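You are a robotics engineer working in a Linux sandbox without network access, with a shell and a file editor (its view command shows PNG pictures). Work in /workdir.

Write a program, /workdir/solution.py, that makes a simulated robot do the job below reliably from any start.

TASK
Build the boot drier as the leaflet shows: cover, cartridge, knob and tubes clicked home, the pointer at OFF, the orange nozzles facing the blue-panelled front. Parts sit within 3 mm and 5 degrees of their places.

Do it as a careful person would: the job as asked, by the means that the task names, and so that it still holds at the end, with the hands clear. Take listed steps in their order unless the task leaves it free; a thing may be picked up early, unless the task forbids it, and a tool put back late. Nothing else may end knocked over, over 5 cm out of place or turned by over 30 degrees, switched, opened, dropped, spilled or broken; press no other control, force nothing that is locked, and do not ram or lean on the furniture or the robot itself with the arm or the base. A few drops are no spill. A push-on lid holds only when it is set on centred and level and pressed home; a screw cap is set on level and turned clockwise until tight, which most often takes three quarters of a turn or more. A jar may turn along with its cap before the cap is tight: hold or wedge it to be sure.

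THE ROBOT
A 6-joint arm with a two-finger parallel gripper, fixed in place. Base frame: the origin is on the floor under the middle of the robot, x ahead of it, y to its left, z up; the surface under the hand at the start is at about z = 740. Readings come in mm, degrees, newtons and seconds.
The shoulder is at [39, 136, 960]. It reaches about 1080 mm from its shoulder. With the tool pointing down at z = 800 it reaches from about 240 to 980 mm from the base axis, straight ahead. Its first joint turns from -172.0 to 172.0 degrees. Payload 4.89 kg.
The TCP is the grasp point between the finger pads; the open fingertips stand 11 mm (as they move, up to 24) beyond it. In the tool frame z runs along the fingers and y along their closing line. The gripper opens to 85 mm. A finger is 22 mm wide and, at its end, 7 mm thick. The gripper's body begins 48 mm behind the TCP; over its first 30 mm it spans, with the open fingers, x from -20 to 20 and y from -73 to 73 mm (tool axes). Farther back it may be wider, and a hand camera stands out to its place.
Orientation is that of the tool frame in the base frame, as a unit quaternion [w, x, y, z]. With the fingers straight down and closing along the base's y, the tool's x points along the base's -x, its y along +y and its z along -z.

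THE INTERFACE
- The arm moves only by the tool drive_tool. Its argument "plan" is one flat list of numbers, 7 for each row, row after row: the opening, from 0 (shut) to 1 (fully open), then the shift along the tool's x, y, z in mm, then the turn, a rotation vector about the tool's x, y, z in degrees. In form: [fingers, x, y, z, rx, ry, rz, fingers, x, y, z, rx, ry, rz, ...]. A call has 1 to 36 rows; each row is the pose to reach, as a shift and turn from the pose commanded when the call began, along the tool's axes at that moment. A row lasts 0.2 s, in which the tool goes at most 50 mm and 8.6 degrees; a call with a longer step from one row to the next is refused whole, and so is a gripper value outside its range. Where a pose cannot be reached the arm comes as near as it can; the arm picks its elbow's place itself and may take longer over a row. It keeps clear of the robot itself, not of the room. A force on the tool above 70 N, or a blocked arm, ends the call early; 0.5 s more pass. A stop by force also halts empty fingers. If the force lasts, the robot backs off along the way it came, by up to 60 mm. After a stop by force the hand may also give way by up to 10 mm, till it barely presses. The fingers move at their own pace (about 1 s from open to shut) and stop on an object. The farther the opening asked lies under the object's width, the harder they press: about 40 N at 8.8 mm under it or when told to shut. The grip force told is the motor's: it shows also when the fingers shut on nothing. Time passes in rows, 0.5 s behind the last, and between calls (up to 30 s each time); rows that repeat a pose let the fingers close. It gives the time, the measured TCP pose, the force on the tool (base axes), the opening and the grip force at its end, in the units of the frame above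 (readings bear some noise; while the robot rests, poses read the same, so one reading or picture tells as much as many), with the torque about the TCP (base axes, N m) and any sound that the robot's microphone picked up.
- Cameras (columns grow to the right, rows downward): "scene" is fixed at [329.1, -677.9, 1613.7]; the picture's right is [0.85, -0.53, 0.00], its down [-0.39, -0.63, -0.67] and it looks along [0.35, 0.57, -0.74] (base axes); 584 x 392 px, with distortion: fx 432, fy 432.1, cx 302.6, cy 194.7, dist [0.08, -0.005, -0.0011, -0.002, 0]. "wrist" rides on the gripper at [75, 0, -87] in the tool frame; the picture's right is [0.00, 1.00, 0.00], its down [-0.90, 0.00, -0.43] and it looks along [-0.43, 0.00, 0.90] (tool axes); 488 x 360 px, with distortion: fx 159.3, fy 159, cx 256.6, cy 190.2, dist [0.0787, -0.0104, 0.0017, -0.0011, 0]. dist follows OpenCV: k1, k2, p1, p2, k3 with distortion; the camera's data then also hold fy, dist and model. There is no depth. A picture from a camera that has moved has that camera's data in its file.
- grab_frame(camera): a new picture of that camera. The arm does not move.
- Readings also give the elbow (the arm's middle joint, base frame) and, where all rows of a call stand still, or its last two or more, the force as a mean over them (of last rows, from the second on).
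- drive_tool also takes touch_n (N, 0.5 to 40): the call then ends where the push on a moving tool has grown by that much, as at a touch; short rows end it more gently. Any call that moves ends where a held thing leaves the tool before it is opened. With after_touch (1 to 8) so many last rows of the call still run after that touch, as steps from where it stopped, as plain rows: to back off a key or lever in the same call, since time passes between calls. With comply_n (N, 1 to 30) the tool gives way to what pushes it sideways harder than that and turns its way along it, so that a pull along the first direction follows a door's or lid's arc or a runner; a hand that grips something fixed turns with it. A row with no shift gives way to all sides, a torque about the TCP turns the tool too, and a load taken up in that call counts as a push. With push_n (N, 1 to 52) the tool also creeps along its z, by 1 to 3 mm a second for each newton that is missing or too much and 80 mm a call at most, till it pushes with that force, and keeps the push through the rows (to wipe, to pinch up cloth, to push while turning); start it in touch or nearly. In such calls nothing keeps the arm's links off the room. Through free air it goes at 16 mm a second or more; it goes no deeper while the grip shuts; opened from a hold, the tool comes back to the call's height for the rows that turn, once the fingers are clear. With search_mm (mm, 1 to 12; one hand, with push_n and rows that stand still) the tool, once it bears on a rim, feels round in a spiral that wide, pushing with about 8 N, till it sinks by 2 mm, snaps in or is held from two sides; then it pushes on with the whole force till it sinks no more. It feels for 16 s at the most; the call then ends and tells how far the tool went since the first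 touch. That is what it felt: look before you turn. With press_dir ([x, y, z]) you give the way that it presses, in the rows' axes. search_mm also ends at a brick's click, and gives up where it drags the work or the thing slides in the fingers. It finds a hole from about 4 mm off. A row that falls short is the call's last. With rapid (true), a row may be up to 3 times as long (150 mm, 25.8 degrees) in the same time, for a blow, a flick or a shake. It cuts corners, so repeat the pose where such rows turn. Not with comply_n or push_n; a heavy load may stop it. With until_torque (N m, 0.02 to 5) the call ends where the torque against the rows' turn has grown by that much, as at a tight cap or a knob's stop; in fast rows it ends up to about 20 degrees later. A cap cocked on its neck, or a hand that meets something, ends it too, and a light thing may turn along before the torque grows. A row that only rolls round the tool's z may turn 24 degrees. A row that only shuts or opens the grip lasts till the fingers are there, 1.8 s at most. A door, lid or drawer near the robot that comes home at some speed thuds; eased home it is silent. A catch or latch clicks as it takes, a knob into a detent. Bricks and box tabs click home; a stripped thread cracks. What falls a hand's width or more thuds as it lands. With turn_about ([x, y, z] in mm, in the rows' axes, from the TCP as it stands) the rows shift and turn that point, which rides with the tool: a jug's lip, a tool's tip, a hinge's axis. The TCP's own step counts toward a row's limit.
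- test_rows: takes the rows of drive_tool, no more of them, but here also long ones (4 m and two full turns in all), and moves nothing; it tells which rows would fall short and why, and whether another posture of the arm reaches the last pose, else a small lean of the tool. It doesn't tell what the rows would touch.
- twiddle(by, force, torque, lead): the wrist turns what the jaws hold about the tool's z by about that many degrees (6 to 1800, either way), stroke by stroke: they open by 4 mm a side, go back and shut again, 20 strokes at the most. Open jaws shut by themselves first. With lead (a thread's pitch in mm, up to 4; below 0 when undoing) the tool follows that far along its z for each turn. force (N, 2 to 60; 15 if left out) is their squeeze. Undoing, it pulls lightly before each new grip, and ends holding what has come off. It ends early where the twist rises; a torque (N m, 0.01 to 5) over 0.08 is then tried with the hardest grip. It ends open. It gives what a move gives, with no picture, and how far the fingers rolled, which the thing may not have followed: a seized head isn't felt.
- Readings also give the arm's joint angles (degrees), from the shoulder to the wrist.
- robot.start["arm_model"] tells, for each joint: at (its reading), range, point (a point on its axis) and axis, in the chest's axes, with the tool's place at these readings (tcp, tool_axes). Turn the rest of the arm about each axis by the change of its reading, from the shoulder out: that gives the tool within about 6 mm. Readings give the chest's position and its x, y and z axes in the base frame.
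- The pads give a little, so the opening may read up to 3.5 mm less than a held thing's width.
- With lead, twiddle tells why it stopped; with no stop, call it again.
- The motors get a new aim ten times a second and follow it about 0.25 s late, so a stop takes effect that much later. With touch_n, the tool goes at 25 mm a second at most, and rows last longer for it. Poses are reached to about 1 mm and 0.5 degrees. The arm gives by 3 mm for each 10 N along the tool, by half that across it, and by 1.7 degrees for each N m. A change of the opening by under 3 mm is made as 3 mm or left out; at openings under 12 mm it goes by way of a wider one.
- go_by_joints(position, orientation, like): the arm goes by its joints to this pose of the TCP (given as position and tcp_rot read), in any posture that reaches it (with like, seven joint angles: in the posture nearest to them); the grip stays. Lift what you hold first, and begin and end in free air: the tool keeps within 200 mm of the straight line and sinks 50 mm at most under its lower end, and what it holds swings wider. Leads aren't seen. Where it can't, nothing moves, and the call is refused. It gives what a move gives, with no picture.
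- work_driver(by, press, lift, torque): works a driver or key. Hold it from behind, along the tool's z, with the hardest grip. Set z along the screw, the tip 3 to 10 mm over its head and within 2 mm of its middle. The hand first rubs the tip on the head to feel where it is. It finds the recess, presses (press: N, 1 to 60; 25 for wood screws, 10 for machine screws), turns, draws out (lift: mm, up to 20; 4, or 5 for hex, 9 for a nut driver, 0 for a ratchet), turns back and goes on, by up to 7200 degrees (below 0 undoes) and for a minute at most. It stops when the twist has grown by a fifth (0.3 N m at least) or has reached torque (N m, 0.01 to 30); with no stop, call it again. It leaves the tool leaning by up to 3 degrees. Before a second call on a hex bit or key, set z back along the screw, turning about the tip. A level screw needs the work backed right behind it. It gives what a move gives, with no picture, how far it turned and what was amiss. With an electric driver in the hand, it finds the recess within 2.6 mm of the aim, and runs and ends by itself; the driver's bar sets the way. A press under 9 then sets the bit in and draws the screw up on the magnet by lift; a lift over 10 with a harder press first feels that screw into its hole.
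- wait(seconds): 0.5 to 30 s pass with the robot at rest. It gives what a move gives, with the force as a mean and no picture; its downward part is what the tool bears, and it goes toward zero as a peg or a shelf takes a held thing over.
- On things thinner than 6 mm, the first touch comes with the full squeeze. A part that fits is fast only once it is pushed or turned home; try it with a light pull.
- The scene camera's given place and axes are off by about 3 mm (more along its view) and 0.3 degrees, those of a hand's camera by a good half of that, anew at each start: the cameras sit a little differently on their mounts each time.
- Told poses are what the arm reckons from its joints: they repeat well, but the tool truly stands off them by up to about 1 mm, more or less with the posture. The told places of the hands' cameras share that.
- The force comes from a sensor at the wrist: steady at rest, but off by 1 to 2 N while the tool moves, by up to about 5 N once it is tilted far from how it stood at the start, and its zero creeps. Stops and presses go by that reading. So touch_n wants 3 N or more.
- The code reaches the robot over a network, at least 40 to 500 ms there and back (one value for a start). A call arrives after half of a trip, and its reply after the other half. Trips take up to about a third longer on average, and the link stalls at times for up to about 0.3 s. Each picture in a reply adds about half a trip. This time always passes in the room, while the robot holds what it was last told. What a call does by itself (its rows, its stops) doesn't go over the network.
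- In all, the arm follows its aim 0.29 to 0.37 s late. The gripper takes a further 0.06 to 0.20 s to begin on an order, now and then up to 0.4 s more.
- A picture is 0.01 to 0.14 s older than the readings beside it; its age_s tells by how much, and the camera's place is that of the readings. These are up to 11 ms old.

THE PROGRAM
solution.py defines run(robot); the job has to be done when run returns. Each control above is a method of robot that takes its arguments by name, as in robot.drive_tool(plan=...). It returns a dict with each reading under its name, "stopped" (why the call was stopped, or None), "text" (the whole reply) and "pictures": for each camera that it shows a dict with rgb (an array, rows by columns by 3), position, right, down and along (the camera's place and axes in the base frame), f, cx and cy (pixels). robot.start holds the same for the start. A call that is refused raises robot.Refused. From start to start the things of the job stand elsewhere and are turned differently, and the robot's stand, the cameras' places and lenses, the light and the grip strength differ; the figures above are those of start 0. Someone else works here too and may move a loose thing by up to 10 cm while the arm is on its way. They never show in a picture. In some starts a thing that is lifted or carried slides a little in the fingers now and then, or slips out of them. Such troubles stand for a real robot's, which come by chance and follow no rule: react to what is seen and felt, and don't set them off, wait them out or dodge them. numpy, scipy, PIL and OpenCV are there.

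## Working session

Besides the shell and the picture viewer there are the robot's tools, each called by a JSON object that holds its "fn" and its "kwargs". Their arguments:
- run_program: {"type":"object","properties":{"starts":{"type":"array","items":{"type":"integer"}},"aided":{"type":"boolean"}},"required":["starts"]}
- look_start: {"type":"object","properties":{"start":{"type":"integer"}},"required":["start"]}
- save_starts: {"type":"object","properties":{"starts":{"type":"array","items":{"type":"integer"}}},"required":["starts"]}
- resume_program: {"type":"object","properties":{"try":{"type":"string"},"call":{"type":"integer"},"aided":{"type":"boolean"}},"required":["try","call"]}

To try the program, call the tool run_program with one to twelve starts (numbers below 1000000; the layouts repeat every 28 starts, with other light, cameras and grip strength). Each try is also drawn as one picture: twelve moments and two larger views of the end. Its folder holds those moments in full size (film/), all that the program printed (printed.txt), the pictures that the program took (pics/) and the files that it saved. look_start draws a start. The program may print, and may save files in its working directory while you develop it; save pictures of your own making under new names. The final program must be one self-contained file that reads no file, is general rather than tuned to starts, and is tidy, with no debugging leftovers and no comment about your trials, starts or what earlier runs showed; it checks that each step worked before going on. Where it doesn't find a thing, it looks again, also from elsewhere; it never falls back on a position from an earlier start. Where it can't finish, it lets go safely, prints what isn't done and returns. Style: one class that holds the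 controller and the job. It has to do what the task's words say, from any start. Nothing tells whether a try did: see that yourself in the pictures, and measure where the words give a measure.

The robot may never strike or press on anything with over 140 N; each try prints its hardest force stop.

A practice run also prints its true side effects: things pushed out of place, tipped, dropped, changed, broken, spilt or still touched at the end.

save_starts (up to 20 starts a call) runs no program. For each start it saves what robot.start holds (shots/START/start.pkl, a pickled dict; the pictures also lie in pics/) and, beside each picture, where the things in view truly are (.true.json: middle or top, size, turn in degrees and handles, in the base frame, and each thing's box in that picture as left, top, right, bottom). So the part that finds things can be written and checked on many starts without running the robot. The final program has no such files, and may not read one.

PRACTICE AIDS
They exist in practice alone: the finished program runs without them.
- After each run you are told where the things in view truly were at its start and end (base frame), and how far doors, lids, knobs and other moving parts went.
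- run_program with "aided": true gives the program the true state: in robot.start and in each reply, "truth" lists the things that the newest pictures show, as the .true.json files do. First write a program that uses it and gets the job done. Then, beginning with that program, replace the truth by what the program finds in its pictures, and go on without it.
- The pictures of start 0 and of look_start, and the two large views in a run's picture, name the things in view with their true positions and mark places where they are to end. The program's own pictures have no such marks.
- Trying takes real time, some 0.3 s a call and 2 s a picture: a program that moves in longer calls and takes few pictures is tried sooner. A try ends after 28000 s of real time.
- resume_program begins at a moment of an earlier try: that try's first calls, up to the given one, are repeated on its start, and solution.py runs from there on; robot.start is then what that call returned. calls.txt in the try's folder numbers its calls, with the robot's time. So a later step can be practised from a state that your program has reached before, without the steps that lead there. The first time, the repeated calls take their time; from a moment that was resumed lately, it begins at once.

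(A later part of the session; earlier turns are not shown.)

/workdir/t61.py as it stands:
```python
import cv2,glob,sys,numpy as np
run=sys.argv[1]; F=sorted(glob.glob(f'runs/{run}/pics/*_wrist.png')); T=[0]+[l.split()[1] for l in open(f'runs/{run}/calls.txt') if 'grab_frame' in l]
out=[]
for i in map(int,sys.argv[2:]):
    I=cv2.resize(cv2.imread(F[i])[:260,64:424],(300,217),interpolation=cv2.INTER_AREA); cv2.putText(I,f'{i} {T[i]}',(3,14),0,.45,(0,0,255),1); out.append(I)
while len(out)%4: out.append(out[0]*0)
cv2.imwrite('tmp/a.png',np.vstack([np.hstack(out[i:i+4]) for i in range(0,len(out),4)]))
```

{"fn": "run_program", "kwargs": {"starts": [152,153,154,155,156,157,158,159,160,161,162,163]}}

```text
start 152: the program ran to its end; ended at 835 s after 325 calls; force stops 0; side effects: none; picture: runs/041_start152/film.png
truly, at the start (base frame, mm): blower unit middle [470.0, -477.0, 783.0], turned -127.0 degrees; orange boot nozzle middle [775.0, -337.0, 788.0], turned -132.0 degrees; orange boot nozzle middle [349.0, -758.0, 788.0], turned -135.0 degrees; yellow glove cap middle [421.0, -202.0, 767.0], turned 148.0 degrees; yellow glove cap middle [326.0, -857.0, 767.0], turned 36.0 degrees; air filter middle [160.0, -725.0, 751.0], turned -113.0 degrees; long tube middle [843.0, -398.0, 822.0], turned -132.0 degrees; long tube middle [414.0, -823.0, 822.0], turned -135.0 degrees; short tube middle [794.0, -453.0, 792.0], turned -132.0 degrees; short tube middle [467.0, -771.0, 792.0], turned -135.0 degrees; blue filter cover middle [642.0, -290.0, 762.0], turned -90.0 degrees; green scent cartridge middle [339.0, -654.0, 763.0], turned -128.0 degrees; timer knob middle [308.0, -612.0, 758.0], turned -135.0 degrees; handle board middle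 [127.0, -806.0, 813.0], turned -45.0 degrees; filter board middle [359.0, -716.0, 752.0], turned -135.0 degrees
truly, at the end (base frame, mm): blower unit middle [470.0, -477.0, 783.0], turned -127.0 degrees; orange boot nozzle middle [561.0, -414.0, 976.0], turned -127.0 degrees; orange boot nozzle middle [434.0, -582.0, 976.0], turned -127.0 degrees; yellow glove cap middle [497.0, -357.0, 904.0], turned 102.0 degrees; yellow glove cap middle [362.0, -536.0, 904.0], turned 166.0 degrees; air filter middle [505.0, -504.0, 817.0], turned -127.0 degrees; long tube middle [575.0, -425.0, 880.0], turned -143.0 degrees; long tube middle [447.0, -592.0, 880.0], turned -124.0 degrees; short tube middle [498.0, -357.0, 850.0], turned -152.0 degrees; short tube middle [362.0, -536.0, 850.0], turned -132.0 degrees; blue filter cover middle [505.0, -504.0, 820.0], turned -127.0 degrees; green scent cartridge middle [456.0, -421.0, 829.0], turned 107.0 degrees; timer knob middle [412.0, -478.0, 816.0], turned -127.0 degrees
cap: the cap is not where it seemed to be
The boot drier is built.

start 153: the program ran to its end; ended at 848 s after 306 calls; force stops 0; side effects: none; picture: runs/041_start153/film.png
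truly, at the start (base frame, mm): blower unit middle [570.0, -261.0, 783.0], turned -89.0 degrees; orange boot nozzle middle [579.0, 50.0, 788.0], turned -93.0 degrees; orange boot nozzle middle [567.0, -570.0, 788.0], turned -88.0 degrees; yellow glove cap middle [718.0, -253.0, 767.0], turned -49.0 degrees; yellow glove cap middle [730.0, -424.0, 767.0], turned 3.0 degrees; air filter middle [402.0, -338.0, 751.0], turned 58.0 degrees; long tube middle [671.0, 45.0, 822.0], turned -93.0 degrees; long tube middle [659.0, -566.0, 822.0], turned -88.0 degrees; short tube middle [667.0, -29.0, 792.0], turned -93.0 degrees; short tube middle [656.0, -492.0, 792.0], turned -88.0 degrees; blue filter cover middle [438.0, 31.0, 762.0], turned -37.0 degrees; green scent cartridge middle [501.0, -498.0, 771.0], turned -88.0 degrees; timer knob middle [431.0, -501.0, 758.0], turned -88.0 degrees
truly, at the end (base frame, mm): blower unit middle [571.0, -260.0, 783.0], turned -89.0 degrees; orange boot nozzle middle [603.0, -155.0, 976.0], turned -89.0 degrees; orange boot nozzle middle [607.0, -365.0, 976.0], turned -87.0 degrees; yellow glove cap middle [518.0, -149.0, 904.0], turned 87.0 degrees; yellow glove cap middle [522.0, -373.0, 904.0], turned -26.0 degrees; air filter middle [615.0, -259.0, 817.0], turned 91.0 degrees; long tube middle [620.0, -154.0, 880.0], turned -116.0 degrees; long tube middle [624.0, -364.0, 880.0], turned -74.0 degrees; short tube middle [518.0, -149.0, 850.0], turned -62.0 degrees; short tube middle [522.0, -373.0, 850.0], turned -82.0 degrees; blue filter cover middle [615.0, -259.0, 820.0], turned -89.0 degrees; green scent cartridge middle [524.0, -225.0, 829.0], turned -74.0 degrees; timer knob middle [526.0, -297.0, 816.0], turned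 -89.0 degrees
cap: the cap is not where it seemed to be
The boot drier is built.

start 154: the program ran to its end; ended at 1890 s after 712 calls; force stops 0; side effects: none; picture: runs/041_start154/film.png
truly, at the start (base frame, mm): blower unit middle [453.0, -277.0, 783.0], turned -17.0 degrees; orange boot nozzle middle [563.0, 21.0, 788.0], turned -91.0 degrees; orange boot nozzle middle [564.0, -595.0, 788.0], turned -92.0 degrees; yellow glove cap middle [691.0, -168.0, 767.0], turned 166.0 degrees; yellow glove cap middle [801.0, -549.0, 767.0], turned 44.0 degrees; air filter middle [627.0, -688.0, 751.0], turned 147.0 degrees; long tube middle [656.0, 20.0, 822.0], turned -91.0 degrees; long tube middle [656.0, -598.0, 822.0], turned -92.0 degrees; short tube middle [655.0, -54.0, 792.0], turned -91.0 degrees; short tube middle [659.0, -524.0, 792.0], turned -92.0 degrees; blue filter cover middle [453.0, 4.0, 762.0], turned -42.0 degrees; green scent cartridge middle [504.0, -519.0, 771.0], turned -92.0 degrees; timer knob middle [434.0, -516.0, 758.0], turned -92.0 degrees; blue side brush middle [550.0, 209.0, 773.0], turned -90.0 degrees; blue side brush middle [550.0, 121.0, 773.0], turned -90.0 degrees; side brush board middle [550.0, 165.0, 755.0], turned -90.0 degrees
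truly, at the end (base frame, mm): blower unit middle [446.0, -276.0, 783.0], turned -19.0 degrees; orange boot nozzle middle [358.0, -209.0, 976.0], turned -19.0 degrees; orange boot nozzle middle [556.0, -277.0, 976.0], turned -19.0 degrees; yellow glove cap middle [691.0, -168.0, 767.0], turned 166.0 degrees; yellow glove cap middle [801.0, -549.0, 767.0], turned 44.0 degrees; air filter middle [461.0, -234.0, 817.0], turned 161.0 degrees; long tube middle [364.0, -193.0, 880.0], turned -132.0 degrees; long tube middle [562.0, -262.0, 880.0], turned -80.0 degrees; short tube middle [655.0, -54.0, 792.0], turned -91.0 degrees; short tube middle [324.0, -287.0, 850.0], turned -149.0 degrees; blue filter cover middle [460.0, -234.0, 820.0], turned -19.0 degrees; green scent cartridge middle [397.0, -307.0, 829.0], turned -107.0 degrees; timer knob middle [465.0, -331.0, 816.0], turned -18.0 degrees
cartridge: the fingers did not close on the cartridge
short tube: the short tube is not where it seemed to be
short tube: the short tube is not where it seemed to be
short tube: the short tube is not where it seemed to be
short tube: the short tube does not stand in its seat
short tube: the short tube is not where it seemed to be
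short tube: the short tube does not stand in its seat
short tube: the short tube does not stand in its seat
short tube: the short tube is not where it seemed to be
short tube: the short tube does not stand in its seat
short tube: the short tube does not stand in its seat
short tube: the short tube does not stand in its seat
short tube: the short tube does not stand in its seat
short tube: the short tube is not where it seemed to be
short tube: the short tube is not where it seemed to be
short tube: the short tube is not where it seemed to be
short tube: the short tube does not stand in its seat
Stopping: the short tube could not be fitted
Not done: short tube, short tube, cap, cap

start 155: the program ran to its end; ended at 767 s after 318 calls; force stops 1, the hardest at 70 N; side effects: none; picture: runs/041_start155/film.png
truly, at the start (base frame, mm): blower unit middle [607.0, -144.0, 783.0], turned -87.0 degrees; orange boot nozzle middle [585.0, 177.0, 788.0], turned -88.0 degrees; orange boot nozzle middle [610.0, -484.0, 788.0], turned -93.0 degrees; yellow glove cap middle [779.0, 165.0, 767.0], turned 169.0 degrees; yellow glove cap middle [351.0, -131.0, 767.0], turned 128.0 degrees; air filter middle [802.0, -450.0, 751.0], turned -89.0 degrees; long tube middle [677.0, 180.0, 822.0], turned -88.0 degrees; long tube middle [703.0, -489.0, 822.0], turned -93.0 degrees; short tube middle [680.0, 106.0, 792.0], turned -88.0 degrees; short tube middle [707.0, -415.0, 792.0], turned -93.0 degrees; blue filter cover middle [463.0, 135.0, 762.0], turned -88.0 degrees; green scent cartridge middle [552.0, -407.0, 771.0], turned -93.0 degrees; timer knob middle [482.0, -403.0, 758.0], turned -93.0 degrees; blue side brush middle [550.0, 271.0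, 773.0], turned -90.0 degrees; cover board middle [563.0, 139.0, 752.0], turned -88.0 degrees; blue side brush middle [550.0, 359.0, 773.0], turned -90.0 degrees
truly, at the end (base frame, mm): blower unit middle [606.0, -142.0, 783.0], turned -87.0 degrees; orange boot nozzle middle [635.0, -36.0, 976.0], turned -88.0 degrees; orange boot nozzle middle [646.0, -246.0, 976.0], turned -86.0 degrees; yellow glove cap middle [562.0, -257.0, 904.0], turned -72.0 degrees; yellow glove cap middle [550.0, -32.0, 904.0], turned -77.0 degrees; air filter middle [651.0, -140.0, 817.0], turned -87.0 degrees; long tube middle [652.0, -34.0, 880.0], turned -104.0 degrees; long tube middle [663.0, -244.0, 880.0], turned -84.0 degrees; short tube middle [550.0, -33.0, 850.0], turned -107.0 degrees; short tube middle [562.0, -257.0, 850.0], turned -98.0 degrees; blue filter cover middle [650.0, -140.0, 820.0], turned -87.0 degrees; green scent cartridge middle [559.0, -109.0, 829.0], turned -62.0 degrees; timer knob middle [562.0, -180.0, 816.0], turned -86.0 degrees
The boot drier is built.

start 156: the program ran to its end; ended at 780 s after 340 calls; force stops 0; side effects: none; picture: runs/041_start156/film.png
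truly, at the start (base frame, mm): blower unit middle [576.0, -206.0, 783.0], turned 6.0 degrees; orange boot nozzle middle [633.0, 39.0, 788.0], turned -90.0 degrees; orange boot nozzle middle [623.0, -495.0, 788.0], turned -71.0 degrees; yellow glove cap middle [752.0, 139.0, 767.0], turned 163.0 degrees; yellow glove cap middle [839.0, -551.0, 767.0], turned -36.0 degrees; air filter middle [563.0, -639.0, 751.0], turned -155.0 degrees; long tube middle [725.0, 39.0, 822.0], turned -90.0 degrees; long tube middle [710.0, -465.0, 822.0], turned -71.0 degrees; short tube middle [725.0, -35.0, 792.0], turned -90.0 degrees; short tube middle [686.0, -395.0, 792.0], turned -71.0 degrees; blue filter cover middle [510.0, 2.0, 762.0], turned -90.0 degrees; green scent cartridge middle [555.0, -431.0, 763.0], turned -14.0 degrees; timer knob middle [495.0, -466.0, 758.0], turned 127.0 degrees; blue side brush middle [550.0, 171.0, 773.0], turned -90.0 degrees; cover board middle [610.0, 2.0, 752.0], turned -90.0 degrees; blue side brush middle [550.0, 259.0, 773.0], turned -90.0 degrees
truly, at the end (base frame, mm): blower unit middle [576.0, -206.0, 783.0], turned 6.0 degrees; orange boot nozzle middle [468.0, -183.0, 976.0], turned 6.0 degrees; orange boot nozzle middle [676.0, -160.0, 976.0], turned 8.0 degrees; yellow glove cap middle [692.0, -244.0, 904.0], turned 129.0 degrees; yellow glove cap middle [470.0, -268.0, 904.0], turned 14.0 degrees; air filter middle [570.0, -161.0, 817.0], turned -174.0 degrees; long tube middle [466.0, -166.0, 880.0], turned -126.0 degrees; long tube middle [674.0, -143.0, 880.0], turned -51.0 degrees; short tube middle [692.0, -244.0, 850.0], turned -159.0 degrees; short tube middle [470.0, -268.0, 850.0], turned -86.0 degrees;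 blue filter cover middle [571.0, -162.0, 820.0], turned -174.0 degrees; green scent cartridge middle [545.0, -255.0, 829.0], turned -126.0 degrees; timer knob middle [616.0, -247.0, 816.0], turned 8.0 degrees
The boot drier is built.

start 157: the program ran to its end; ended at 765 s after 293 calls; force stops 0; side effects: none; picture: runs/041_start157/film.png
truly, at the start (base frame, mm): blower unit middle [566.0, -250.0, 783.0], turned -90.0 degrees; orange boot nozzle middle [625.0, 31.0, 788.0], turned -87.0 degrees; orange boot nozzle middle [523.0, -567.0, 788.0], turned -87.0 degrees; yellow glove cap middle [731.0, 145.0, 767.0], turned 160.0 degrees; yellow glove cap middle [713.0, -304.0, 767.0], turned 151.0 degrees; air filter middle [543.0, -488.0, 759.0], turned 122.0 degrees; long tube middle [718.0, 35.0, 822.0], turned -87.0 degrees; long tube middle [615.0, -562.0, 822.0], turned -87.0 degrees; short tube middle [721.0, -39.0, 792.0], turned -87.0 degrees; short tube middle [612.0, -489.0, 792.0], turned -87.0 degrees; blue filter cover middle [515.0, -28.0, 762.0], turned -130.0 degrees; green scent cartridge middle [457.0, -496.0, 771.0], turned -87.0 degrees; timer knob middle [387.0, -499.0, 758.0], turned -87.0 degrees; blue side brush middle [550.0, 171.0, 773.0], turned -90.0 degrees; blue side brush middle [550.0, 259.0, 773.0], turned -90.0 degrees; side brush board middle [550.0, 215.0, 755.0], turned -90.0 degrees
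truly, at the end (base frame, mm): blower unit middle [566.0, -250.0, 783.0], turned -90.0 degrees; orange boot nozzle middle [600.0, -145.0, 976.0], turned -90.0 degrees; orange boot nozzle middle [600.0, -355.0, 976.0], turned -90.0 degrees; yellow glove cap middle [515.0, -362.0, 904.0], turned -96.0 degrees; yellow glove cap middle [515.0, -138.0, 904.0], turned 77.0 degrees; air filter middle [610.0, -250.0, 817.0], turned 90.0 degrees; long tube middle [617.0, -145.0, 880.0], turned -113.0 degrees; long tube middle [617.0, -355.0, 880.0], turned -77.0 degrees; short tube middle [515.0, -138.0, 850.0], turned -156.0 degrees; short tube middle [515.0, -362.0, 850.0], turned -52.0 degrees; blue filter cover middle [610.0, -250.0, 820.0], turned -90.0 degrees; green scent cartridge middle [520.0, -214.0, 829.0], turned -67.0 degrees; timer knob middle [520.0, -286.0, 816.0], turned -92.0 degrees
The boot drier is built.

start 158: the program ran to its end; ended at 764 s after 325 calls; force stops 1, the hardest at 70 N; side effects: none; picture: runs/041_start158/film.png
truly, at the start (base frame, mm): blower unit middle [566.0, -250.0, 783.0], turned -90.0 degrees; orange boot nozzle middle [585.0, 37.0, 788.0], turned -91.0 degrees; orange boot nozzle middle [633.0, -539.0, 788.0], turned -90.0 degrees; yellow glove cap middle [703.0, -264.0, 767.0], turned 103.0 degrees; yellow glove cap middle [380.0, -510.0, 767.0], turned 143.0 degrees; air filter middle [400.0, -234.0, 751.0], turned 140.0 degrees; long tube middle [677.0, 35.0, 822.0], turned -91.0 degrees; long tube middle [725.0, -539.0, 822.0], turned -90.0 degrees; short tube middle [676.0, -39.0, 792.0], turned -91.0 degrees; short tube middle [725.0, -465.0, 792.0], turned -90.0 degrees;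 blue filter cover middle [478.0, -9.0, 762.0], turned 58.0 degrees; green scent cartridge middle [570.0, -465.0, 771.0], turned -90.0 degrees; timer knob middle [509.0, -484.0, 758.0], turned 166.0 degrees
truly, at the end (base frame, mm): blower unit middle [566.0, -250.0, 783.0], turned -90.0 degrees; orange boot nozzle middle [600.0, -145.0, 976.0], turned -91.0 degrees; orange boot nozzle middle [601.0, -355.0, 976.0], turned -90.0 degrees; yellow glove cap middle [515.0, -138.0, 904.0], turned -52.0 degrees; yellow glove cap middle [515.0, -363.0, 904.0], turned -38.0 degrees; air filter middle [610.0, -251.0, 817.0], turned 90.0 degrees; long tube middle [617.0, -145.0, 880.0], turned -107.0 degrees; long tube middle [618.0, -355.0, 880.0], turned -83.0 degrees; short tube middle [515.0, -139.0, 850.0], turned -109.0 degrees; short tube middle [516.0, -363.0, 850.0], turned -79.0 degrees; blue filter cover middle [611.0, -250.0, 820.0], turned 90.0 degrees; green scent cartridge middle [520.0, -215.0, 829.0], turned -77.0 degrees; timer knob middle [521.0, -287.0, 816.0], turned -91.0 degrees
The boot drier is built.

start 159: the program ran to its end; ended at 805 s after 277 calls; force stops 0; side effects: none; picture: runs/041_start159/film.png
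truly, at the start (base frame, mm): blower unit middle [599.0, 47.0, 783.0], turned -97.0 degrees; orange boot nozzle middle [720.0, 363.0, 788.0], turned -94.0 degrees; orange boot nozzle middle [697.0, -282.0, 788.0], turned -98.0 degrees; yellow glove cap middle [784.0, 100.0, 767.0], turned 46.0 degrees; yellow glove cap middle [913.0, -245.0, 767.0], turned 118.0 degrees; air filter middle [808.0, -88.0, 751.0], turned -100.0 degrees; long tube middle [812.0, 357.0, 822.0], turned -94.0 degrees; long tube middle [789.0, -294.0, 822.0], turned -98.0 degrees; short tube middle [807.0, 283.0, 792.0], turned -94.0 degrees; short tube middle [798.0, -221.0, 792.0], turned -98.0 degrees; blue filter cover middle [595.0, 334.0, 762.0], turned -94.0 degrees; green scent cartridge middle [658.0, -190.0, 763.0], turned 8.0 degrees; timer knob middle [575.0, -191.0, 758.0], turned -98.0 degrees; handle board middle [610.0, -430.0, 813.0], turned 0.0 degrees; filter board middle [679.0, -242.0, 752.0], turned -98.0 degrees; long green panel middle [610.0, -470.0, 769.0], turned 0.0 degrees
truly, at the end (base frame, mm): blower unit middle [599.0, 47.0, 783.0], turned -97.0 degrees; orange boot nozzle middle [646.0, 147.0, 976.0], turned -96.0 degrees; orange boot nozzle middle [620.0, -61.0, 976.0], turned -97.0 degrees; yellow glove cap middle [563.0, 164.0, 904.0], turned -153.0 degrees; yellow glove cap middle [534.0, -57.0, 904.0], turned 127.0 degrees; air filter middle [642.0, 42.0, 817.0], turned -97.0 degrees; long tube middle [663.0, 145.0, 880.0], turned -115.0 degrees; long tube middle [637.0, -63.0, 880.0], turned -86.0 degrees; short tube middle [562.0, 164.0, 850.0], turned -158.0 degrees; short tube middle [535.0, -58.0, 850.0], turned -50.0 degrees; blue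 filter cover middle [643.0, 42.0, 820.0], turned -97.0 degrees; green scent cartridge middle [558.0, 89.0, 829.0], turned 68.0 degrees; timer knob middle [549.0, 17.0, 816.0], turned -99.0 degrees
The boot drier is built.

start 160: the program ran to its end; ended at 1149 s after 432 calls; force stops 0; side effects: none; picture: runs/041_start160/film.png
truly, at the start (base frame, mm): blower unit middle [716.0, -290.0, 783.0], turned -93.0 degrees; orange boot nozzle middle [611.0, -1.0, 788.0], turned -93.0 degrees; orange boot nozzle middle [622.0, -581.0, 788.0], turned -94.0 degrees; yellow glove cap middle [459.0, -359.0, 767.0], turned -25.0 degrees; yellow glove cap middle [665.0, -485.0, 775.0], turned -104.0 degrees; air filter middle [866.0, -612.0, 751.0], turned 66.0 degrees; long tube middle [704.0, -6.0, 822.0], turned -93.0 degrees; long tube middle [715.0, -587.0, 822.0], turned -94.0 degrees; short tube middle [700.0, -80.0, 792.0], turned -93.0 degrees; short tube middle [719.0, -513.0, 792.0], turned -94.0 degrees; blue filter cover middle [487.0, -33.0, 762.0], turned -93.0 degrees; green scent cartridge middle [578.0, -507.0, 763.0], turned -86.0 degrees; timer knob middle [495.0, -499.0, 758.0], turned -94.0 degrees; blue side brush middle [600.0, 209.0, 773.0], turned -90.0 degrees; blue side brush middle [600.0, 121.0, 773.0], turned -90.0 degrees; side brush board middle [600.0, 165.0, 755.0], turned -90.0 degrees
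truly, at the end (base frame, mm): blower unit middle [718.0, -288.0, 783.0], turned -92.0 degrees; orange boot nozzle middle [755.0, -183.0, 976.0], turned -93.0 degrees; orange boot nozzle middle [749.0, -394.0, 976.0], turned -91.0 degrees; yellow glove cap middle [671.0, -175.0, 904.0], turned -35.0 degrees; yellow glove cap middle [664.0, -398.0, 904.0], turned -153.0 degrees; air filter middle [762.0, -289.0, 817.0], turned 88.0 degrees; long tube middle [772.0, -185.0, 880.0], turned -103.0 degrees; long tube middle [766.0, -394.0, 880.0], turned -85.0 degrees; short tube middle [671.0, -174.0, 850.0], turned -92.0 degrees; short tube middle [664.0, -398.0, 850.0], turned -92.0 degrees; blue filter cover middle [762.0, -289.0, 820.0], turned -92.0 degrees; green scent cartridge middle [673.0, -250.0, 829.0], turned -43.0 degrees; timer knob middle [671.0, -322.0, 816.0], turned -91.0 degrees
cartridge: the cartridge slipped out of the fingers
knob: the knob slipped out of the fingers
The boot drier is built.

start 161: the program ran to its end; ended at 778 s after 299 calls; force stops 0; side effects: none; picture: runs/041_start161/film.png
truly, at the start (base frame, mm): blower unit middle [581.0, -191.0, 783.0], turned -95.0 degrees; orange boot nozzle middle [597.0, 111.0, 788.0], turned -94.0 degrees; orange boot nozzle middle [638.0, -532.0, 788.0], turned -88.0 degrees; yellow glove cap middle [733.0, -61.0, 767.0], turned 85.0 degrees; yellow glove cap middle [737.0, -166.0, 767.0], turned -97.0 degrees; air filter middle [426.0, -359.0, 751.0], turned 71.0 degrees; long tube middle [689.0, 105.0, 822.0], turned -94.0 degrees; long tube middle [730.0, -529.0, 822.0], turned -88.0 degrees; short tube middle [684.0, 31.0, 792.0], turned -94.0 degrees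; short tube middle [728.0, -455.0, 792.0], turned -88.0 degrees; blue filter cover middle [472.0, 82.0, 762.0], turned -94.0 degrees; green scent cartridge middle [587.0, -456.0, 763.0], turned -115.0 degrees; timer knob middle [503.0, -462.0, 758.0], turned -88.0 degrees; cover board middle [571.0, 76.0, 752.0], turned -94.0 degrees; blue side brush middle [550.0, 221.0, 773.0], turned -90.0 degrees
truly, at the end (base frame, mm): blower unit middle [581.0, -191.0, 783.0], turned -95.0 degrees; orange boot nozzle middle [624.0, -89.0, 976.0], turned -95.0 degrees; orange boot nozzle middle [607.0, -298.0, 976.0], turned -95.0 degrees; yellow glove cap middle [540.0, -75.0, 904.0], turned -129.0 degrees; yellow glove cap middle [521.0, -299.0, 904.0], turned 119.0 degrees; air filter middle [626.0, -194.0, 817.0], turned 85.0 degrees; long tube middle [641.0, -91.0, 880.0], turned -111.0 degrees; long tube middle [624.0, -300.0, 880.0], turned -82.0 degrees; short tube middle [540.0, -75.0, 850.0], turned -66.0 degrees; short tube middle [521.0, -298.0, 850.0], turned -92.0 degrees; blue filter cover middle [625.0, -195.0, 820.0], turned -95.0 degrees; green scent cartridge middle [539.0, -151.0, 829.0], turned 129.0 degrees; timer knob middle [533.0, -223.0, 816.0], turned -95.0 degrees
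The boot drier is built.

start 162: the program ran to its end; ended at 983 s after 370 calls; force stops 0; side effects: none; picture: runs/041_start162/film.png
truly, at the start (base frame, mm): blower unit middle [526.0, 525.0, 783.0], turned -41.0 degrees; orange boot nozzle middle [307.0, 770.0, 788.0], turned -44.0 degrees; orange boot nozzle middle [758.0, 349.0, 788.0], turned -45.0 degrees; yellow glove cap middle [260.0, 515.0, 767.0], turned 31.0 degrees; yellow glove cap middle [618.0, 640.0, 767.0], turned 123.0 degrees; air filter middle [623.0, 144.0, 751.0], turned 14.0 degrees; long tube middle [372.0, 836.0, 822.0], turned -44.0 degrees; long tube middle [823.0, 414.0, 822.0], turned -45.0 degrees; short tube middle [425.0, 784.0, 792.0], turned -44.0 degrees; short tube middle [771.0, 467.0, 792.0], turned -45.0 degrees; blue filter cover middle [254.0, 667.0, 762.0], turned 175.0 degrees; green scent cartridge middle [651.0, 347.0, 763.0], turned 172.0 degrees; timer knob middle [612.0, 308.0, 758.0], turned -45.0 degrees; handle board middle [806.0, 127.0, 813.0], turned 45.0 degrees
truly, at the end (base frame, mm): blower unit middle [525.0, 525.0, 783.0], turned -41.0 degrees; orange boot nozzle middle [468.0, 620.0, 976.0], turned -40.0 degrees; orange boot nozzle middle [627.0, 483.0, 976.0], turned -41.0 degrees; yellow glove cap middle [408.0, 560.0, 904.0], turned -42.0 degrees; yellow glove cap middle [578.0, 414.0, 904.0], turned -141.0 degrees; air filter middle [554.0, 558.0, 817.0], turned 139.0 degrees; long tube middle [479.0, 632.0, 880.0], turned -63.0 degrees; long tube middle [639.0, 495.0, 880.0], turned -33.0 degrees; short tube middle [408.0, 560.0, 850.0], turned -25.0 degrees; short tube middle [577.0, 414.0, 850.0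], turned -42.0 degrees; blue filter cover middle [554.0, 559.0, 820.0], turned 139.0 degrees; green scent cartridge middle [468.0, 514.0, 829.0], turned -172.0 degrees; timer knob middle [523.0, 467.0, 816.0], turned -41.0 degrees
cartridge: the cartridge does not stand in its seat
The boot drier is built.

start 163: the program ran to its end; ended at 784 s after 291 calls; force stops 0; side effects: none; picture: runs/041_start163/film.png
truly, at the start (base frame, mm): blower unit middle [473.0, -346.0, 783.0], turned -87.0 degrees; orange boot nozzle middle [555.0, -60.0, 788.0], turned -91.0 degrees; orange boot nozzle middle [610.0, -645.0, 788.0], turned -83.0 degrees; yellow glove cap middle [660.0, -414.0, 767.0], turned -137.0 degrees; yellow glove cap middle [591.0, -553.0, 775.0], turned 12.0 degrees; air filter middle [424.0, -689.0, 756.0], turned 43.0 degrees; long tube middle [647.0, -62.0, 822.0], turned -91.0 degrees; long tube middle [701.0, -634.0, 822.0], turned -83.0 degrees; short tube middle [645.0, -136.0, 792.0], turned -91.0 degrees; short tube middle [693.0, -560.0, 792.0], turned -83.0 degrees; blue filter cover middle [431.0, -95.0, 762.0], turned -91.0 degrees; green scent cartridge middle [539.0, -578.0, 771.0], turned -83.0 degrees; timer knob middle [450.0, -584.0, 758.0], turned -137.0 degrees; cover board middle [531.0, -97.0, 752.0], turned -91.0 degrees; filter board middle [583.0, -611.0, 752.0], turned -83.0 degrees; leaflet middle [879.0, -350.0, 873.0], turned -90.0 degrees
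truly, at the end (base frame, mm): blower unit middle [472.0, -346.0, 783.0], turned -87.0 degrees; orange boot nozzle middle [502.0, -241.0, 976.0], turned -87.0 degrees; orange boot nozzle middle [511.0, -450.0, 976.0], turned -87.0 degrees; yellow glove cap middle [417.0, -237.0, 904.0], turned -6.0 degrees; yellow glove cap middle [427.0, -461.0, 904.0], turned 161.0 degrees; air filter middle [517.0, -345.0, 817.0], turned 93.0 degrees; long tube middle [519.0, -239.0, 880.0], turned -120.0 degrees; long tube middle [528.0, -449.0, 880.0], turned -87.0 degrees; short tube middle [417.0, -237.0, 850.0], turned -158.0 degrees; short tube middle [427.0, -461.0, 850.0], turned -79.0 degrees; blue filter cover middle [517.0, -344.0, 820.0], turned -87.0 degrees; green scent cartridge middle [425.0, -312.0, 829.0], turned -86.0 degrees; timer knob middle [428.0, -384.0, 816.0], turned -88.0 degrees
The boot drier is built.
```

```bash
cd /workdir
awk '$4=="grab_frame"{n++; if(n>36 && n<100) printf "%d:%s(%s) ", n,$2,$1}' runs/041_start154/calls.txt
```

```text
37:496.7(180) 38:511.4(187) 39:524.5(191) 40:544.5(199) 41:555.4(204) 42:569.4(207) 43:589.6(215) 44:592.3(217) 45:606.9(224) 46:622.9(228) 47:646.1(236) 48:663.2(245) 49:697.9(259) 50:706.3(263) 51:715.3(267) 52:726.7(271) 53:764.7(285) 54:773.2(289) 55:782.3(293) 56:794.0(297) 57:833.5(311) 58:842.0(315) 59:851.0(319) 60:862.4(323) 61:894.3(336) 62:905.9(340) 63:914.2(344) 64:923.1(348) 65:934.8(352) 66:975.7(366) 67:984.1(370) 68:993.1(374) 69:1010.5(378) 70:1022.7(382) 71:1034.2(386) 72:1045.7(390) 73:1064.6(392) 74:1097.3(405) 75:1108.9(409) 76:1117.3(413) 77:1126.4(417) 78:1138.1(421) 79:1169.4(434) 80:1181.0(438) 81:1189.4(442) 82:1198.4(446) 83:1210.2(450) 84:1258.1(468) 85:1266.5(472) 86:1275.5(476) 87:1286.8(480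) 88:1319.2(493) 89:1330.7(497) 90:1339.1(501) 91:1347.9(505) 92:1359.1(509) 93:1392.0(522) 94:1403.5(526) 95:1411.8(530) 96:1420.8(534) 97:1432.0(538) 98:1463.5(551) 99:1475.1(555) 
```

View /workdir/runs/041_start154/film.png

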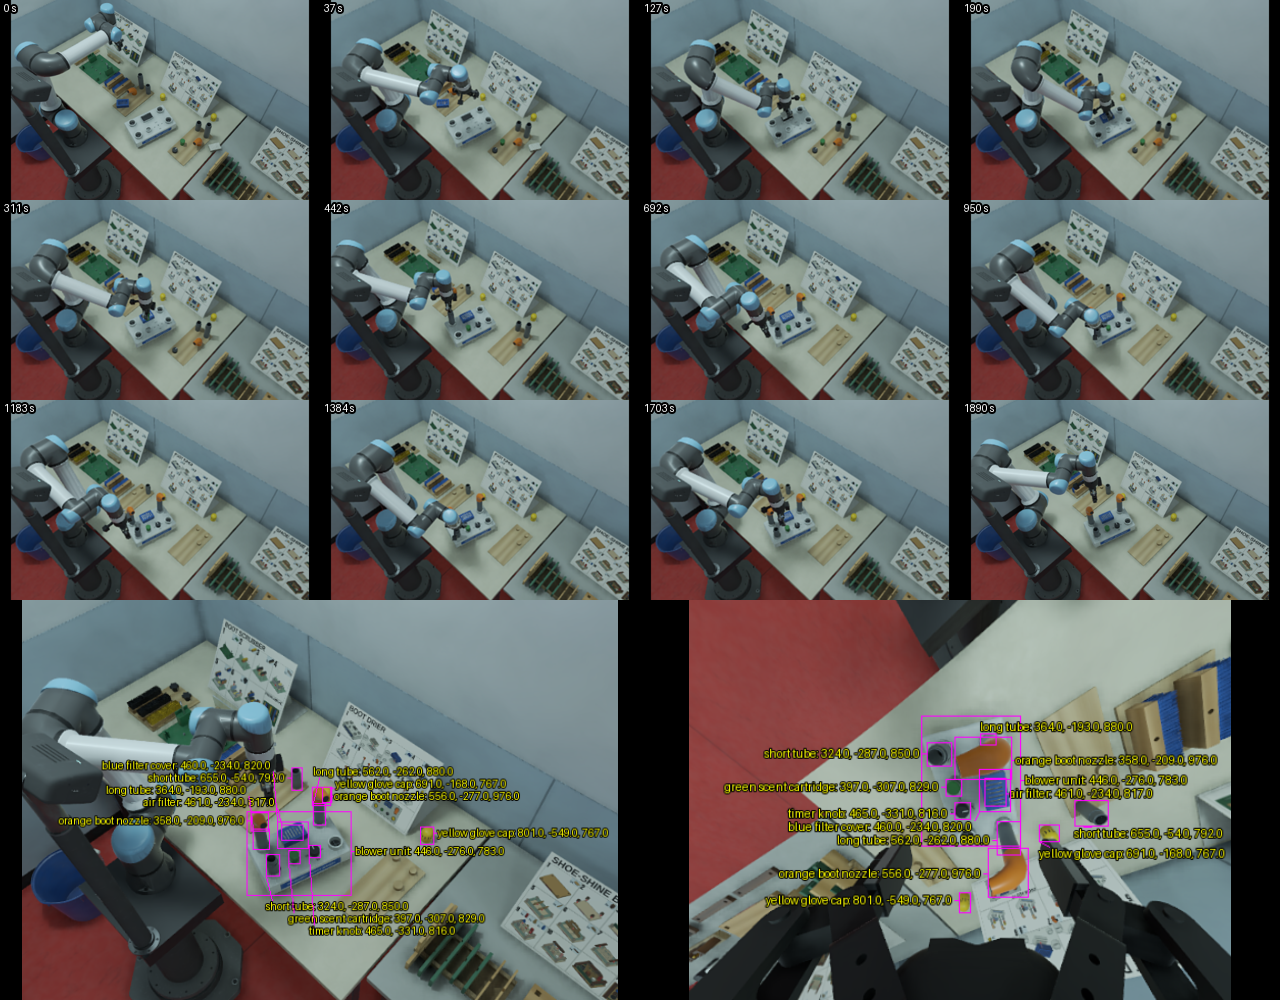

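```bash
cd /workdir && python3 t61.py 041_start154 45 46 47 48 49 50 51 52 53 56 60 61 && sed -n 224,340p runs/041_start154/calls.txt | awk '{printf "%s %s %s; ",$1,$2,substr($4,1,1)}'; sed -n '/^def tube_shape/,/^def nozzle_shape/p' src/1_shapes.py
```

```text
224 606.9 g; 225 610.1 d; 226 613.1 d; 227 622.5 d; 228 622.9 g; 229 626.1 d; 230 629.0 d; 231 631.4 d; 232 633.5 d; 233 636.4 d; 234 640.2 d; 235 645.7 d; 236 646.1 g; 237 648.6 d; 238 650.0 d; 239 651.5 d; 240 654.8 d; 241 657.1 d; 242 658.5 d; 243 660.6 d; 244 662.9 d; 245 663.2 g; 246 665.4 d; 247 667.2 d; 248 670.0 d; 249 672.8 d; 250 675.8 d; 251 678.0 d; 252 680.3 d; 253 681.8 d; 254 683.9 d; 255 686.1 d; 256 688.6 d; 257 692.2 d; 258 697.5 d; 259 697.9 g; 260 700.2 d; 261 702.2 d; 262 705.9 d; 263 706.3 g; 264 708.6 d; 265 711.3 d; 266 714.9 d; 267 715.3 g; 268 718.7 d; 269 721.2 d; 270 726.3 d; 271 726.7 g; 272 729.2 d; 273 733.1 d; 274 738.7 d; 275 741.5 d; 276 744.5 d; 277 745.9 d; 278 747.3 d; 279 749.2 w; 280 751.1 d; 281 753.3 d; 282 755.8 d; 283 759.1 d; 284 764.3 d; 285 764.7 g; 286 767.1 d; 287 769.1 d; 288 772.8 d; 289 773.2 g; 290 775.5 d; 291 778.2 d; 292 781.9 d; 293 782.3 g; 294 786.0 d; 295 788.5 d; 296 793.6 d; 297 794.0 g; 298 796.5 d; 299 800.4 d; 300 806.1 d; 301 808.8 d; 302 811.0 d; 303 813.3 d; 304 815.6 d; 305 817.9 d; 306 819.9 d; 307 822.2 d; 308 824.6 d; 309 827.9 d; 310 833.1 d; 311 833.5 g; 312 835.8 d; 313 838.0 d; 314 841.6 d; 315 842.0 g; 316 844.3 d; 317 846.9 d; 318 850.6 d; 319 851.0 g; 320 854.5 d; 321 857.0 d; 322 862.0 d; 323 862.4 g; 324 864.9 d; 325 868.8 d; 326 874.5 d; 327 877.2 d; 328 879.5 d; 329 881.8 d; 330 884.0 d; 331 886.2 d; 332 888.1 w; 333 889.6 d; 334 891.6 d; 335 893.9 d; 336 894.3 g; 337 896.9 d; 338 900.2 d; 339 905.5 d; 340 905.9 g; def tube_shape(name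, length):
    neck = length - 18
    pieces = [[ring(18.9, 0), ring(18.9, neck)], [ring(15.7, neck), ring(15.7, length - 1.2), ring(14.5, length)]]
    return shape(name, "dark", pieces,
                 [drum(19, 0, neck), drum(16, neck, length)],
                 grips([Z * (neck - 11), Z * (length / 2 - 10), Z * 12], 38, (11,)), ROUND_RESTS, 24,
                 [mark([ring(13.1, length)], 1), mark([ring(13.1, 0)], 1, -Z)], clicks=True, press_width=22.0)


def nozzle_shape():
```

View /workdir/tmp/a.png

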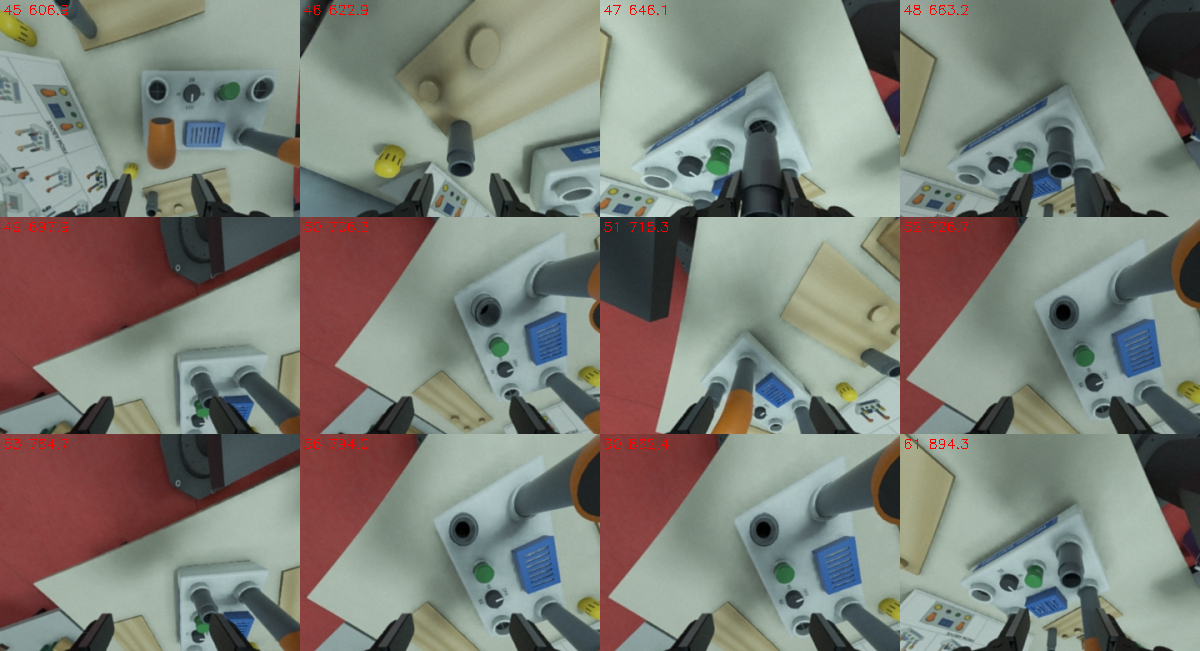

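```bash
cd /workdir && cat mk114.py; cat src/9_debug.py; sed -n '/^def tips_down/,/^def tube_shape/p' src/1_shapes.py
```

```text
# mk114.py [noend]: debug solution.py that takes up 036_start114 at call 357 (state rebuilt from its pictures)
import subprocess,sys,os; subprocess.run('./build.sh')
from sol import *; from dev import *
import glob,base64
if not os.path.exists('tmp/s114.pkl'):
    st=pickle.load(open('shots/0/start.pkl','rb')); b=BootDrier(Record(start=st,Refused=KeyError))
    off=inverse(b.tool)@make_view(st['pictures']['wrist'],np.ones(3)).told
    F=sorted(glob.glob('runs/036_start114/pics/*_wrist.png'))
    white=neutral_colour([make_view(pic(f),np.ones(3)).raw for f in F[1:9]])
    V=[make_view(pic(f),white,np.eye(4),make_view(pic(f),white).told@inverse(off)) for f in F[1:12]]
    seen=fit(V,unit_features([]),shift(496,-286,740)@turn(Z*-162),Z*DECK,(5,5,3,.01,.01,3),reaches=(6,4,3,2,1.5,1.5),mount=np.eye(4))
    b.unit,b.table=seen.pose,seen.pose[2,3]; b.take_stock(V[:8],b.unit[:3,3],640,False); b.map_table(V[:8]); print(seen.score,len(b.loose))
    pickle.dump(dict(white=white,mount=seen.mount,table=b.table,unit=b.unit,done=11,fixtures=b.fixtures,clutter=b.clutter,boards=b.boards,spots=b.spots,loose=[],bearing=heading(b.unit[:3,3]),last_seen=np.array([604.,-372,760])),open('tmp/s114.pkl','wb'))
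s=open('solution.py').read().replace('RESUME = None','RESUME = '+repr(base64.b64encode(open('tmp/s114.pkl','rb').read())))
s=s.replace("vars(s).update(D); return","vars(s).update(D); s.opening = 0; s.go(shift(0, 0, 50) @ s.tool, 10); return")
if len(sys.argv)>1: s=s.replace(' + end_grips(55, 14)','')
open('solution.py','w').write(s)
print([(k.name,sum(g.cost>=15 for g in k.grips),len(k.grips)) for k in (CAP,CARTRIDGE,KNOB)])


# ================================================================ DEBUG (not in the final build)
import pickle as _pickle, time as _time, traceback as _tb
_NAMES = {'blower unit': 'unit', 'orange boot nozzle': 'nozzle', 'yellow glove cap': 'cap', 'air filter': 'filter', 'long tube': 'long tube', 'short tube': 'short tube', 'blue filter cover': 'cover', 'green scent cartridge': 'cartridge', 'timer knob': 'knob'}
DROPS, DROP_P = 0, {None: 0.25, 'filter': 0.3, 'long tube': 0.15, 'knob': 0.2}
UNTIL = 12
RESUME = None
SEED = 2
_S = Record(log=None, now=0.0, pics=[], truth=None, fits=[], calls=0, me=None)
def _r(a, n=1): return np.round(np.asarray(a, float), n).tolist()
def _log(*a):
    if _S.log is None: _S.log = open('log.txt', 'w')
    print(f'{_S.now:6.1f} c{_S.calls}', *a, file=_S.log, flush=True)
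def _err(name, pose, middle):
    if not _S.truth: return ''
    c = carry(pose, middle); T = [t for t in _S.truth if _NAMES.get(t['name']) == name]
    if not T: return '(no truth)'
    t = min(T, key=lambda t: np.linalg.norm(c - t['centre']))
    return f"err {_r(c - t['centre'])} yaw {wrap(heading(pose[:, 0]) - t['yaw']):.1f} tilt {angle_between(pose[:3, 2], Z):.1f}/{t['tilt']}"
_print = print
def print(*a, **k):
    if k: _print(*a, **k)
    elif str(a[0])[:8] in ('Not done', 'The boot', 'Stopping', 'Could no', 'Tracebac'): _print(*a); _log(*a)
_fit0, _fit_part0 = fit, fit_part
def fit(*a, **k):
    f = _fit0(*a, **k); _S.fits.append(round(f.score, 2)); return f
def fit_part(*a, **k):
    n = len(_S.fits); f = _fit_part0(*a, **k); del _S.fits[n:]; _S.fits.append(round(f.score, 2)); return f
class _Debug(BootDrier):
    def take(s, reply):
        _S.now = reply['time']; _S.calls += reply is not s.robot.start
        if reply.get('truth'): _S.truth = reply['truth']
        if reply.get('heard'): _log('   heard', reply['heard'])
        if reply.get('stopped') and 'as much as was asked' not in reply['stopped']: _log('   stopped', reply['stopped'][:90])
        return super().take(reply)
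    def look(s):
        v = super().look(); v.index = len(_S.pics) + 1
        _S.pics.append(dict(tool=s.tool, width=s.width, white=s.white, mount=s.mount, unit=s.unit, done=len(s.done), seated=bool(s.seated), truth=_S.truth, time=_S.now,
                            held=s.held and (s.held.kind.name, s.held.in_hand), loose=[(p.kind.name, p.pose) for p in s.loose], fixtures=s.fixtures))
        return v
    def survey(s):
        if RESUME:
            import base64; D = _pickle.loads(base64.b64decode(RESUME)); K = {st.kind.name: st.kind for st in STEPS}
            s.done, s.todo = STEPS[:D['done']], STEPS[D.pop('done'):]
            s.loose = [loose_part(K[n], p, [], f) for n, p, f in D.pop('loose')]; vars(s).update(D); return
        super().survey()
        _log('survey mount', _r(s.mount[:3, 3]), _r(rotation_of(s.mount), 2), 'table', _r(s.table), 'unit', _r(s.unit[:2, 3]), round(heading(s.unit[:, 0])), 'fixtures', len(s.fixtures), 'spots', len(s.spots))
    def take_stock(s, views, *a):
        old = list(s.loose); super().take_stock(views, *a)
        _log(f'stock p{len(_S.pics)}', [(p.kind.name, _r(carry(p.pose, p.kind.middle), 0), round(angle_between(p.pose[:3, 2], Z)), _err(p.kind.name, p.pose, p.kind.middle) if old else '') for p in s.loose if not any(p is o for o in old)])
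    def choose_grip(s, part, step):
        t = _time.process_time(); plan = super().choose_grip(part, step)
        if not plan: return None
        g, w, target = plan; T = part.pose @ g
        _log(f'plan {part.kind.name} tcp {_r(g[:3, 3])} w{w} lean {angle_between(T[:3, 2], -Z):.0f} effort {s.effort(T[None], w, part)[0]:.0f} joints {_r(np.degrees(joints_for(T)[0]), 0)}', 'direct' if target is step else 'STOPOVER', f'{_time.process_time() - t:.1f}s')
        return g, w, target
    def inspect(s, part, view):
        _S.fits.clear(); old = carry(part.pose, part.kind.middle)
        try: super().inspect(part, view)
        finally: _log(f'  inspect p{view.index}', part.kind.name, _r(_S.fits, 2), 'moved', _r(carry(part.pose, part.kind.middle) - old), _err(part.kind.name, part.pose, part.kind.middle))
    def study(s, part):
        _S.fits.clear(); old = carry(part.pose, part.kind.middle)
        try: super().study(part)
        finally: _log(f'  study p{len(_S.pics)}', part.kind.name, 'best', max(_S.fits or [0]), 'moved', _r(carry(part.pose, part.kind.middle) - old), _err(part.kind.name, part.pose, part.kind.middle))
    def trace_filter(s, step, centre):
        old = list(s.loose); super().trace_filter(step, centre)
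        _log(f'trace p{len(_S.pics)} from', _r(centre, 0), [(_r(carry(p.pose, p.kind.middle), 0), _err(p.kind.name, p.pose, p.kind.middle)) for p in s.loose if not any(p is o for o in old)])
    def drag_clear(s, part):
        _log('  DRAG from', _r(carry(part.pose, part.kind.middle), 0)); super().drag_clear(part); _log('  DRAG end', _r(s.tool[:3, 3], 0))
    def set_fingers(s, o):
        super().set_fingers(o)
        if o == 0: _log('  closed', s.width)
    def give_up_target(s):
        _log('  GIVE UP'); super().give_up_target()
    def track_held(s, view):
        _S.fits.clear(); p = s.held; old = p.in_hand; super().track_held(view); d = p.in_hand @ inverse(old)
        _log(f'  held p{view.index}', _r([_S.fits[0], max(_S.fits[1:3]), max(_S.fits[3:6]), max(_S.fits[6:])], 2), 'w', s.width, 'change', _r(d[:3, 3]), _r(rotation_of(d)), _err(p.kind.name, s.tool @ p.in_hand, p.kind.middle))
    def track_unit(s, view):
        _S.fits.clear(); old = s.unit
        try: super().track_unit(view)
        finally: _log(f'  unit p{view.index}', _r(_S.fits[:1], 2), 'moved', _r((s.unit - old)[:3, 3]), _r(wrap(heading(s.unit[:, 0]) - heading(old[:, 0])), 2), _err('unit', s.unit, Z * 43))
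    def _off(s):
        if not s.held: return f'z {s.tool[2, 3]:.1f}'
        o = s.misfit(s.tool @ s.held.in_hand, s.held.target); return f'aside {o.aside:.1f} above {o.above:.1f} tilt {o.tilt:.1f} twist {o.twist:.1f} lean {angle_between(s.tool[:3, 2], -Z):.0f}'
    def lower(s, d):
        a = s._off(); super().lower(d); _log('  lower', a, '->', s._off(), _r(s.force))
    def push(s, *f, **k):
        super().push(*f, **k); _log('  push', f, list(k), s._off(), _r(s.force), 'w', s.width)
    def check_seat(s, step):
        _S.fits.clear(); part = s.seated
        try: super().check_seat(step)
        finally:
            o = s.misfit(part.pose, step)
            _log(f'  seat p{len(_S.pics)}', _r(_S.fits[1:], 2), ' '.join(f'{k} {v:.1f}' for k, v in vars(o).items()), 'CLICKED' if s.clicked else '', _err(part.kind.name, part.pose, part.kind.middle))
    def review(s):
        _S.fits.clear(); super().review(); _log('REVIEW', _r(_S.fits, 2), [t.kind.name for t in s.todo])
    def carry_out(s, step):
        _log('STEP', len(s.done), step.kind.name, s.attempt)
        if len(s.done) >= UNTIL or UNTIL < 12 and s.attempt > 7: raise KeyboardInterrupt
        try: return super().carry_out(step)
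        except Exception as e:
            _log('TROUBLE', e); raise
class _Robot:
    def __init__(s, r): s.r = r
    def __getattr__(s, k): return getattr(s.r, k)
    def drive_tool(s, plan, **k):
        me = _S.me
        if not me.held or me.seated: _S.fuse = None
        elif _S.fuse is None:
            _S.fuse = int(_S.rng.integers(10, 45)) if _S.drops < DROPS and _S.rng.random() < DROP_P.get(me.held.kind.name, DROP_P[None]) else -1
        if _S.fuse is not None and _S.fuse >= 0 and not k:
            P = np.array(plan).reshape(-1, 7)
            if _S.fuse < len(P):
                P = P[:_S.fuse + 3]; P[_S.fuse:, 0] = min(1, (me.held.width + 10) / OPEN); _S.fuse = -1; _S.drops += 1
                s.r.drive_tool(plan=P.ravel().tolist()); _S.calls += 1
                o = dict(s.r.drive_tool(plan=[0.] * 14)); o['stopped'] = 'the held thing left the tool'
                _log('INJECTED drop', me.held.kind.name, _r(o['position'], 0)); return o
            _S.fuse -= len(P)
        return s.r.drive_tool(plan=plan, **k)
    def grab_frame(s, **k):
        o = s.r.grab_frame(**k); _S.calls += 1
        if o.get('truth'): _S.truth = o['truth']
        return o
def run(robot):
    me = _S.me = _Debug(_Robot(robot)); _S.fuse = None; _S.drops = 0
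    _S.rng = np.random.default_rng(0 if RESUME else SEED + int(robot.start['pictures']['scene']['rgb'].astype(np.int64).sum()))
    try: me.run()
    except KeyboardInterrupt: pass
    except Exception: _log(_tb.format_exc()); _print(_tb.format_exc()[-600:])
    _log('END', len(me.done))
    _pickle.dump(_S.pics, open('pics.pkl', 'wb'))
def tips_down(opening):
    """Tool poses in which the fingertips bear on the origin from above."""
    return np.array([turn(Z * spin) @ turn(Y * (180 + lean)) @ shift(10 * np.sign(lean), 0, -fingertip(opening))
                     for spin in ALL_ROUND for lean in (0, 10, -10, 20, -20, 30, -30)])


def shape(name, colour, pieces, solids, holds, rests, spins, marks=(), clicks=False, press_width=0.0, top=None,
          flip=None):
    """A kind of part: how it looks, the room it takes, how it can lie, be held and be pressed, and its symmetry."""
    points = np.vstack([np.vstack(p) for p in pieces])
    low, high = points.min(0), points.max(0)
    grid = np.mgrid[[slice(a - 15, b + 15, 3) for a, b in zip(low, high)]].reshape(3, -1).T
    grid = np.random.default_rng(0).permutation(grid)
    depth = distance_to(solids, grid)
    core = grid[(depth < -3) & (depth > -9)][:70]
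    usable = [g for g in holds if distance_to(solids, carry(g.pose, hand_balls(g.width)[PAD_BALLS:, :3])).min() > 4
              and distance_to(solids, carry(g.pose, hand_balls(g.width + PLAY)[:PAD_BALLS, :3])).min() > 6]
    if flip is None:
        flip = shift(0, 0, high[2]) @ turn(Y * 180)
    return Record(name=name, colour=colour, points=points, solids=solids, height=high[2], core=core, flip=flip,
                  middle=(low + high) / 2, shell=grid[(depth > 7) & (depth < 14)][:110], grips=usable,
                  features=[outline(pieces, colour), *marks], rests=[turn(r) for r in rests],
                  symmetries=np.array([turn(Z * a) for a in np.arange(spins) * 360 / spins]),
                  clicks=clicks, presses=shift(0, 0, top or high[2]) @ tips_down(press_width), press_width=press_width)


ROUND_RESTS = ([0, 0, 0], [0, 90, 0], [0, 180, 0])
BOX_RESTS = ([0, 0, 0], [0, 180, 0], [0, 90, 0], [90, 0, 0])


def tube_shape(name, length):
```

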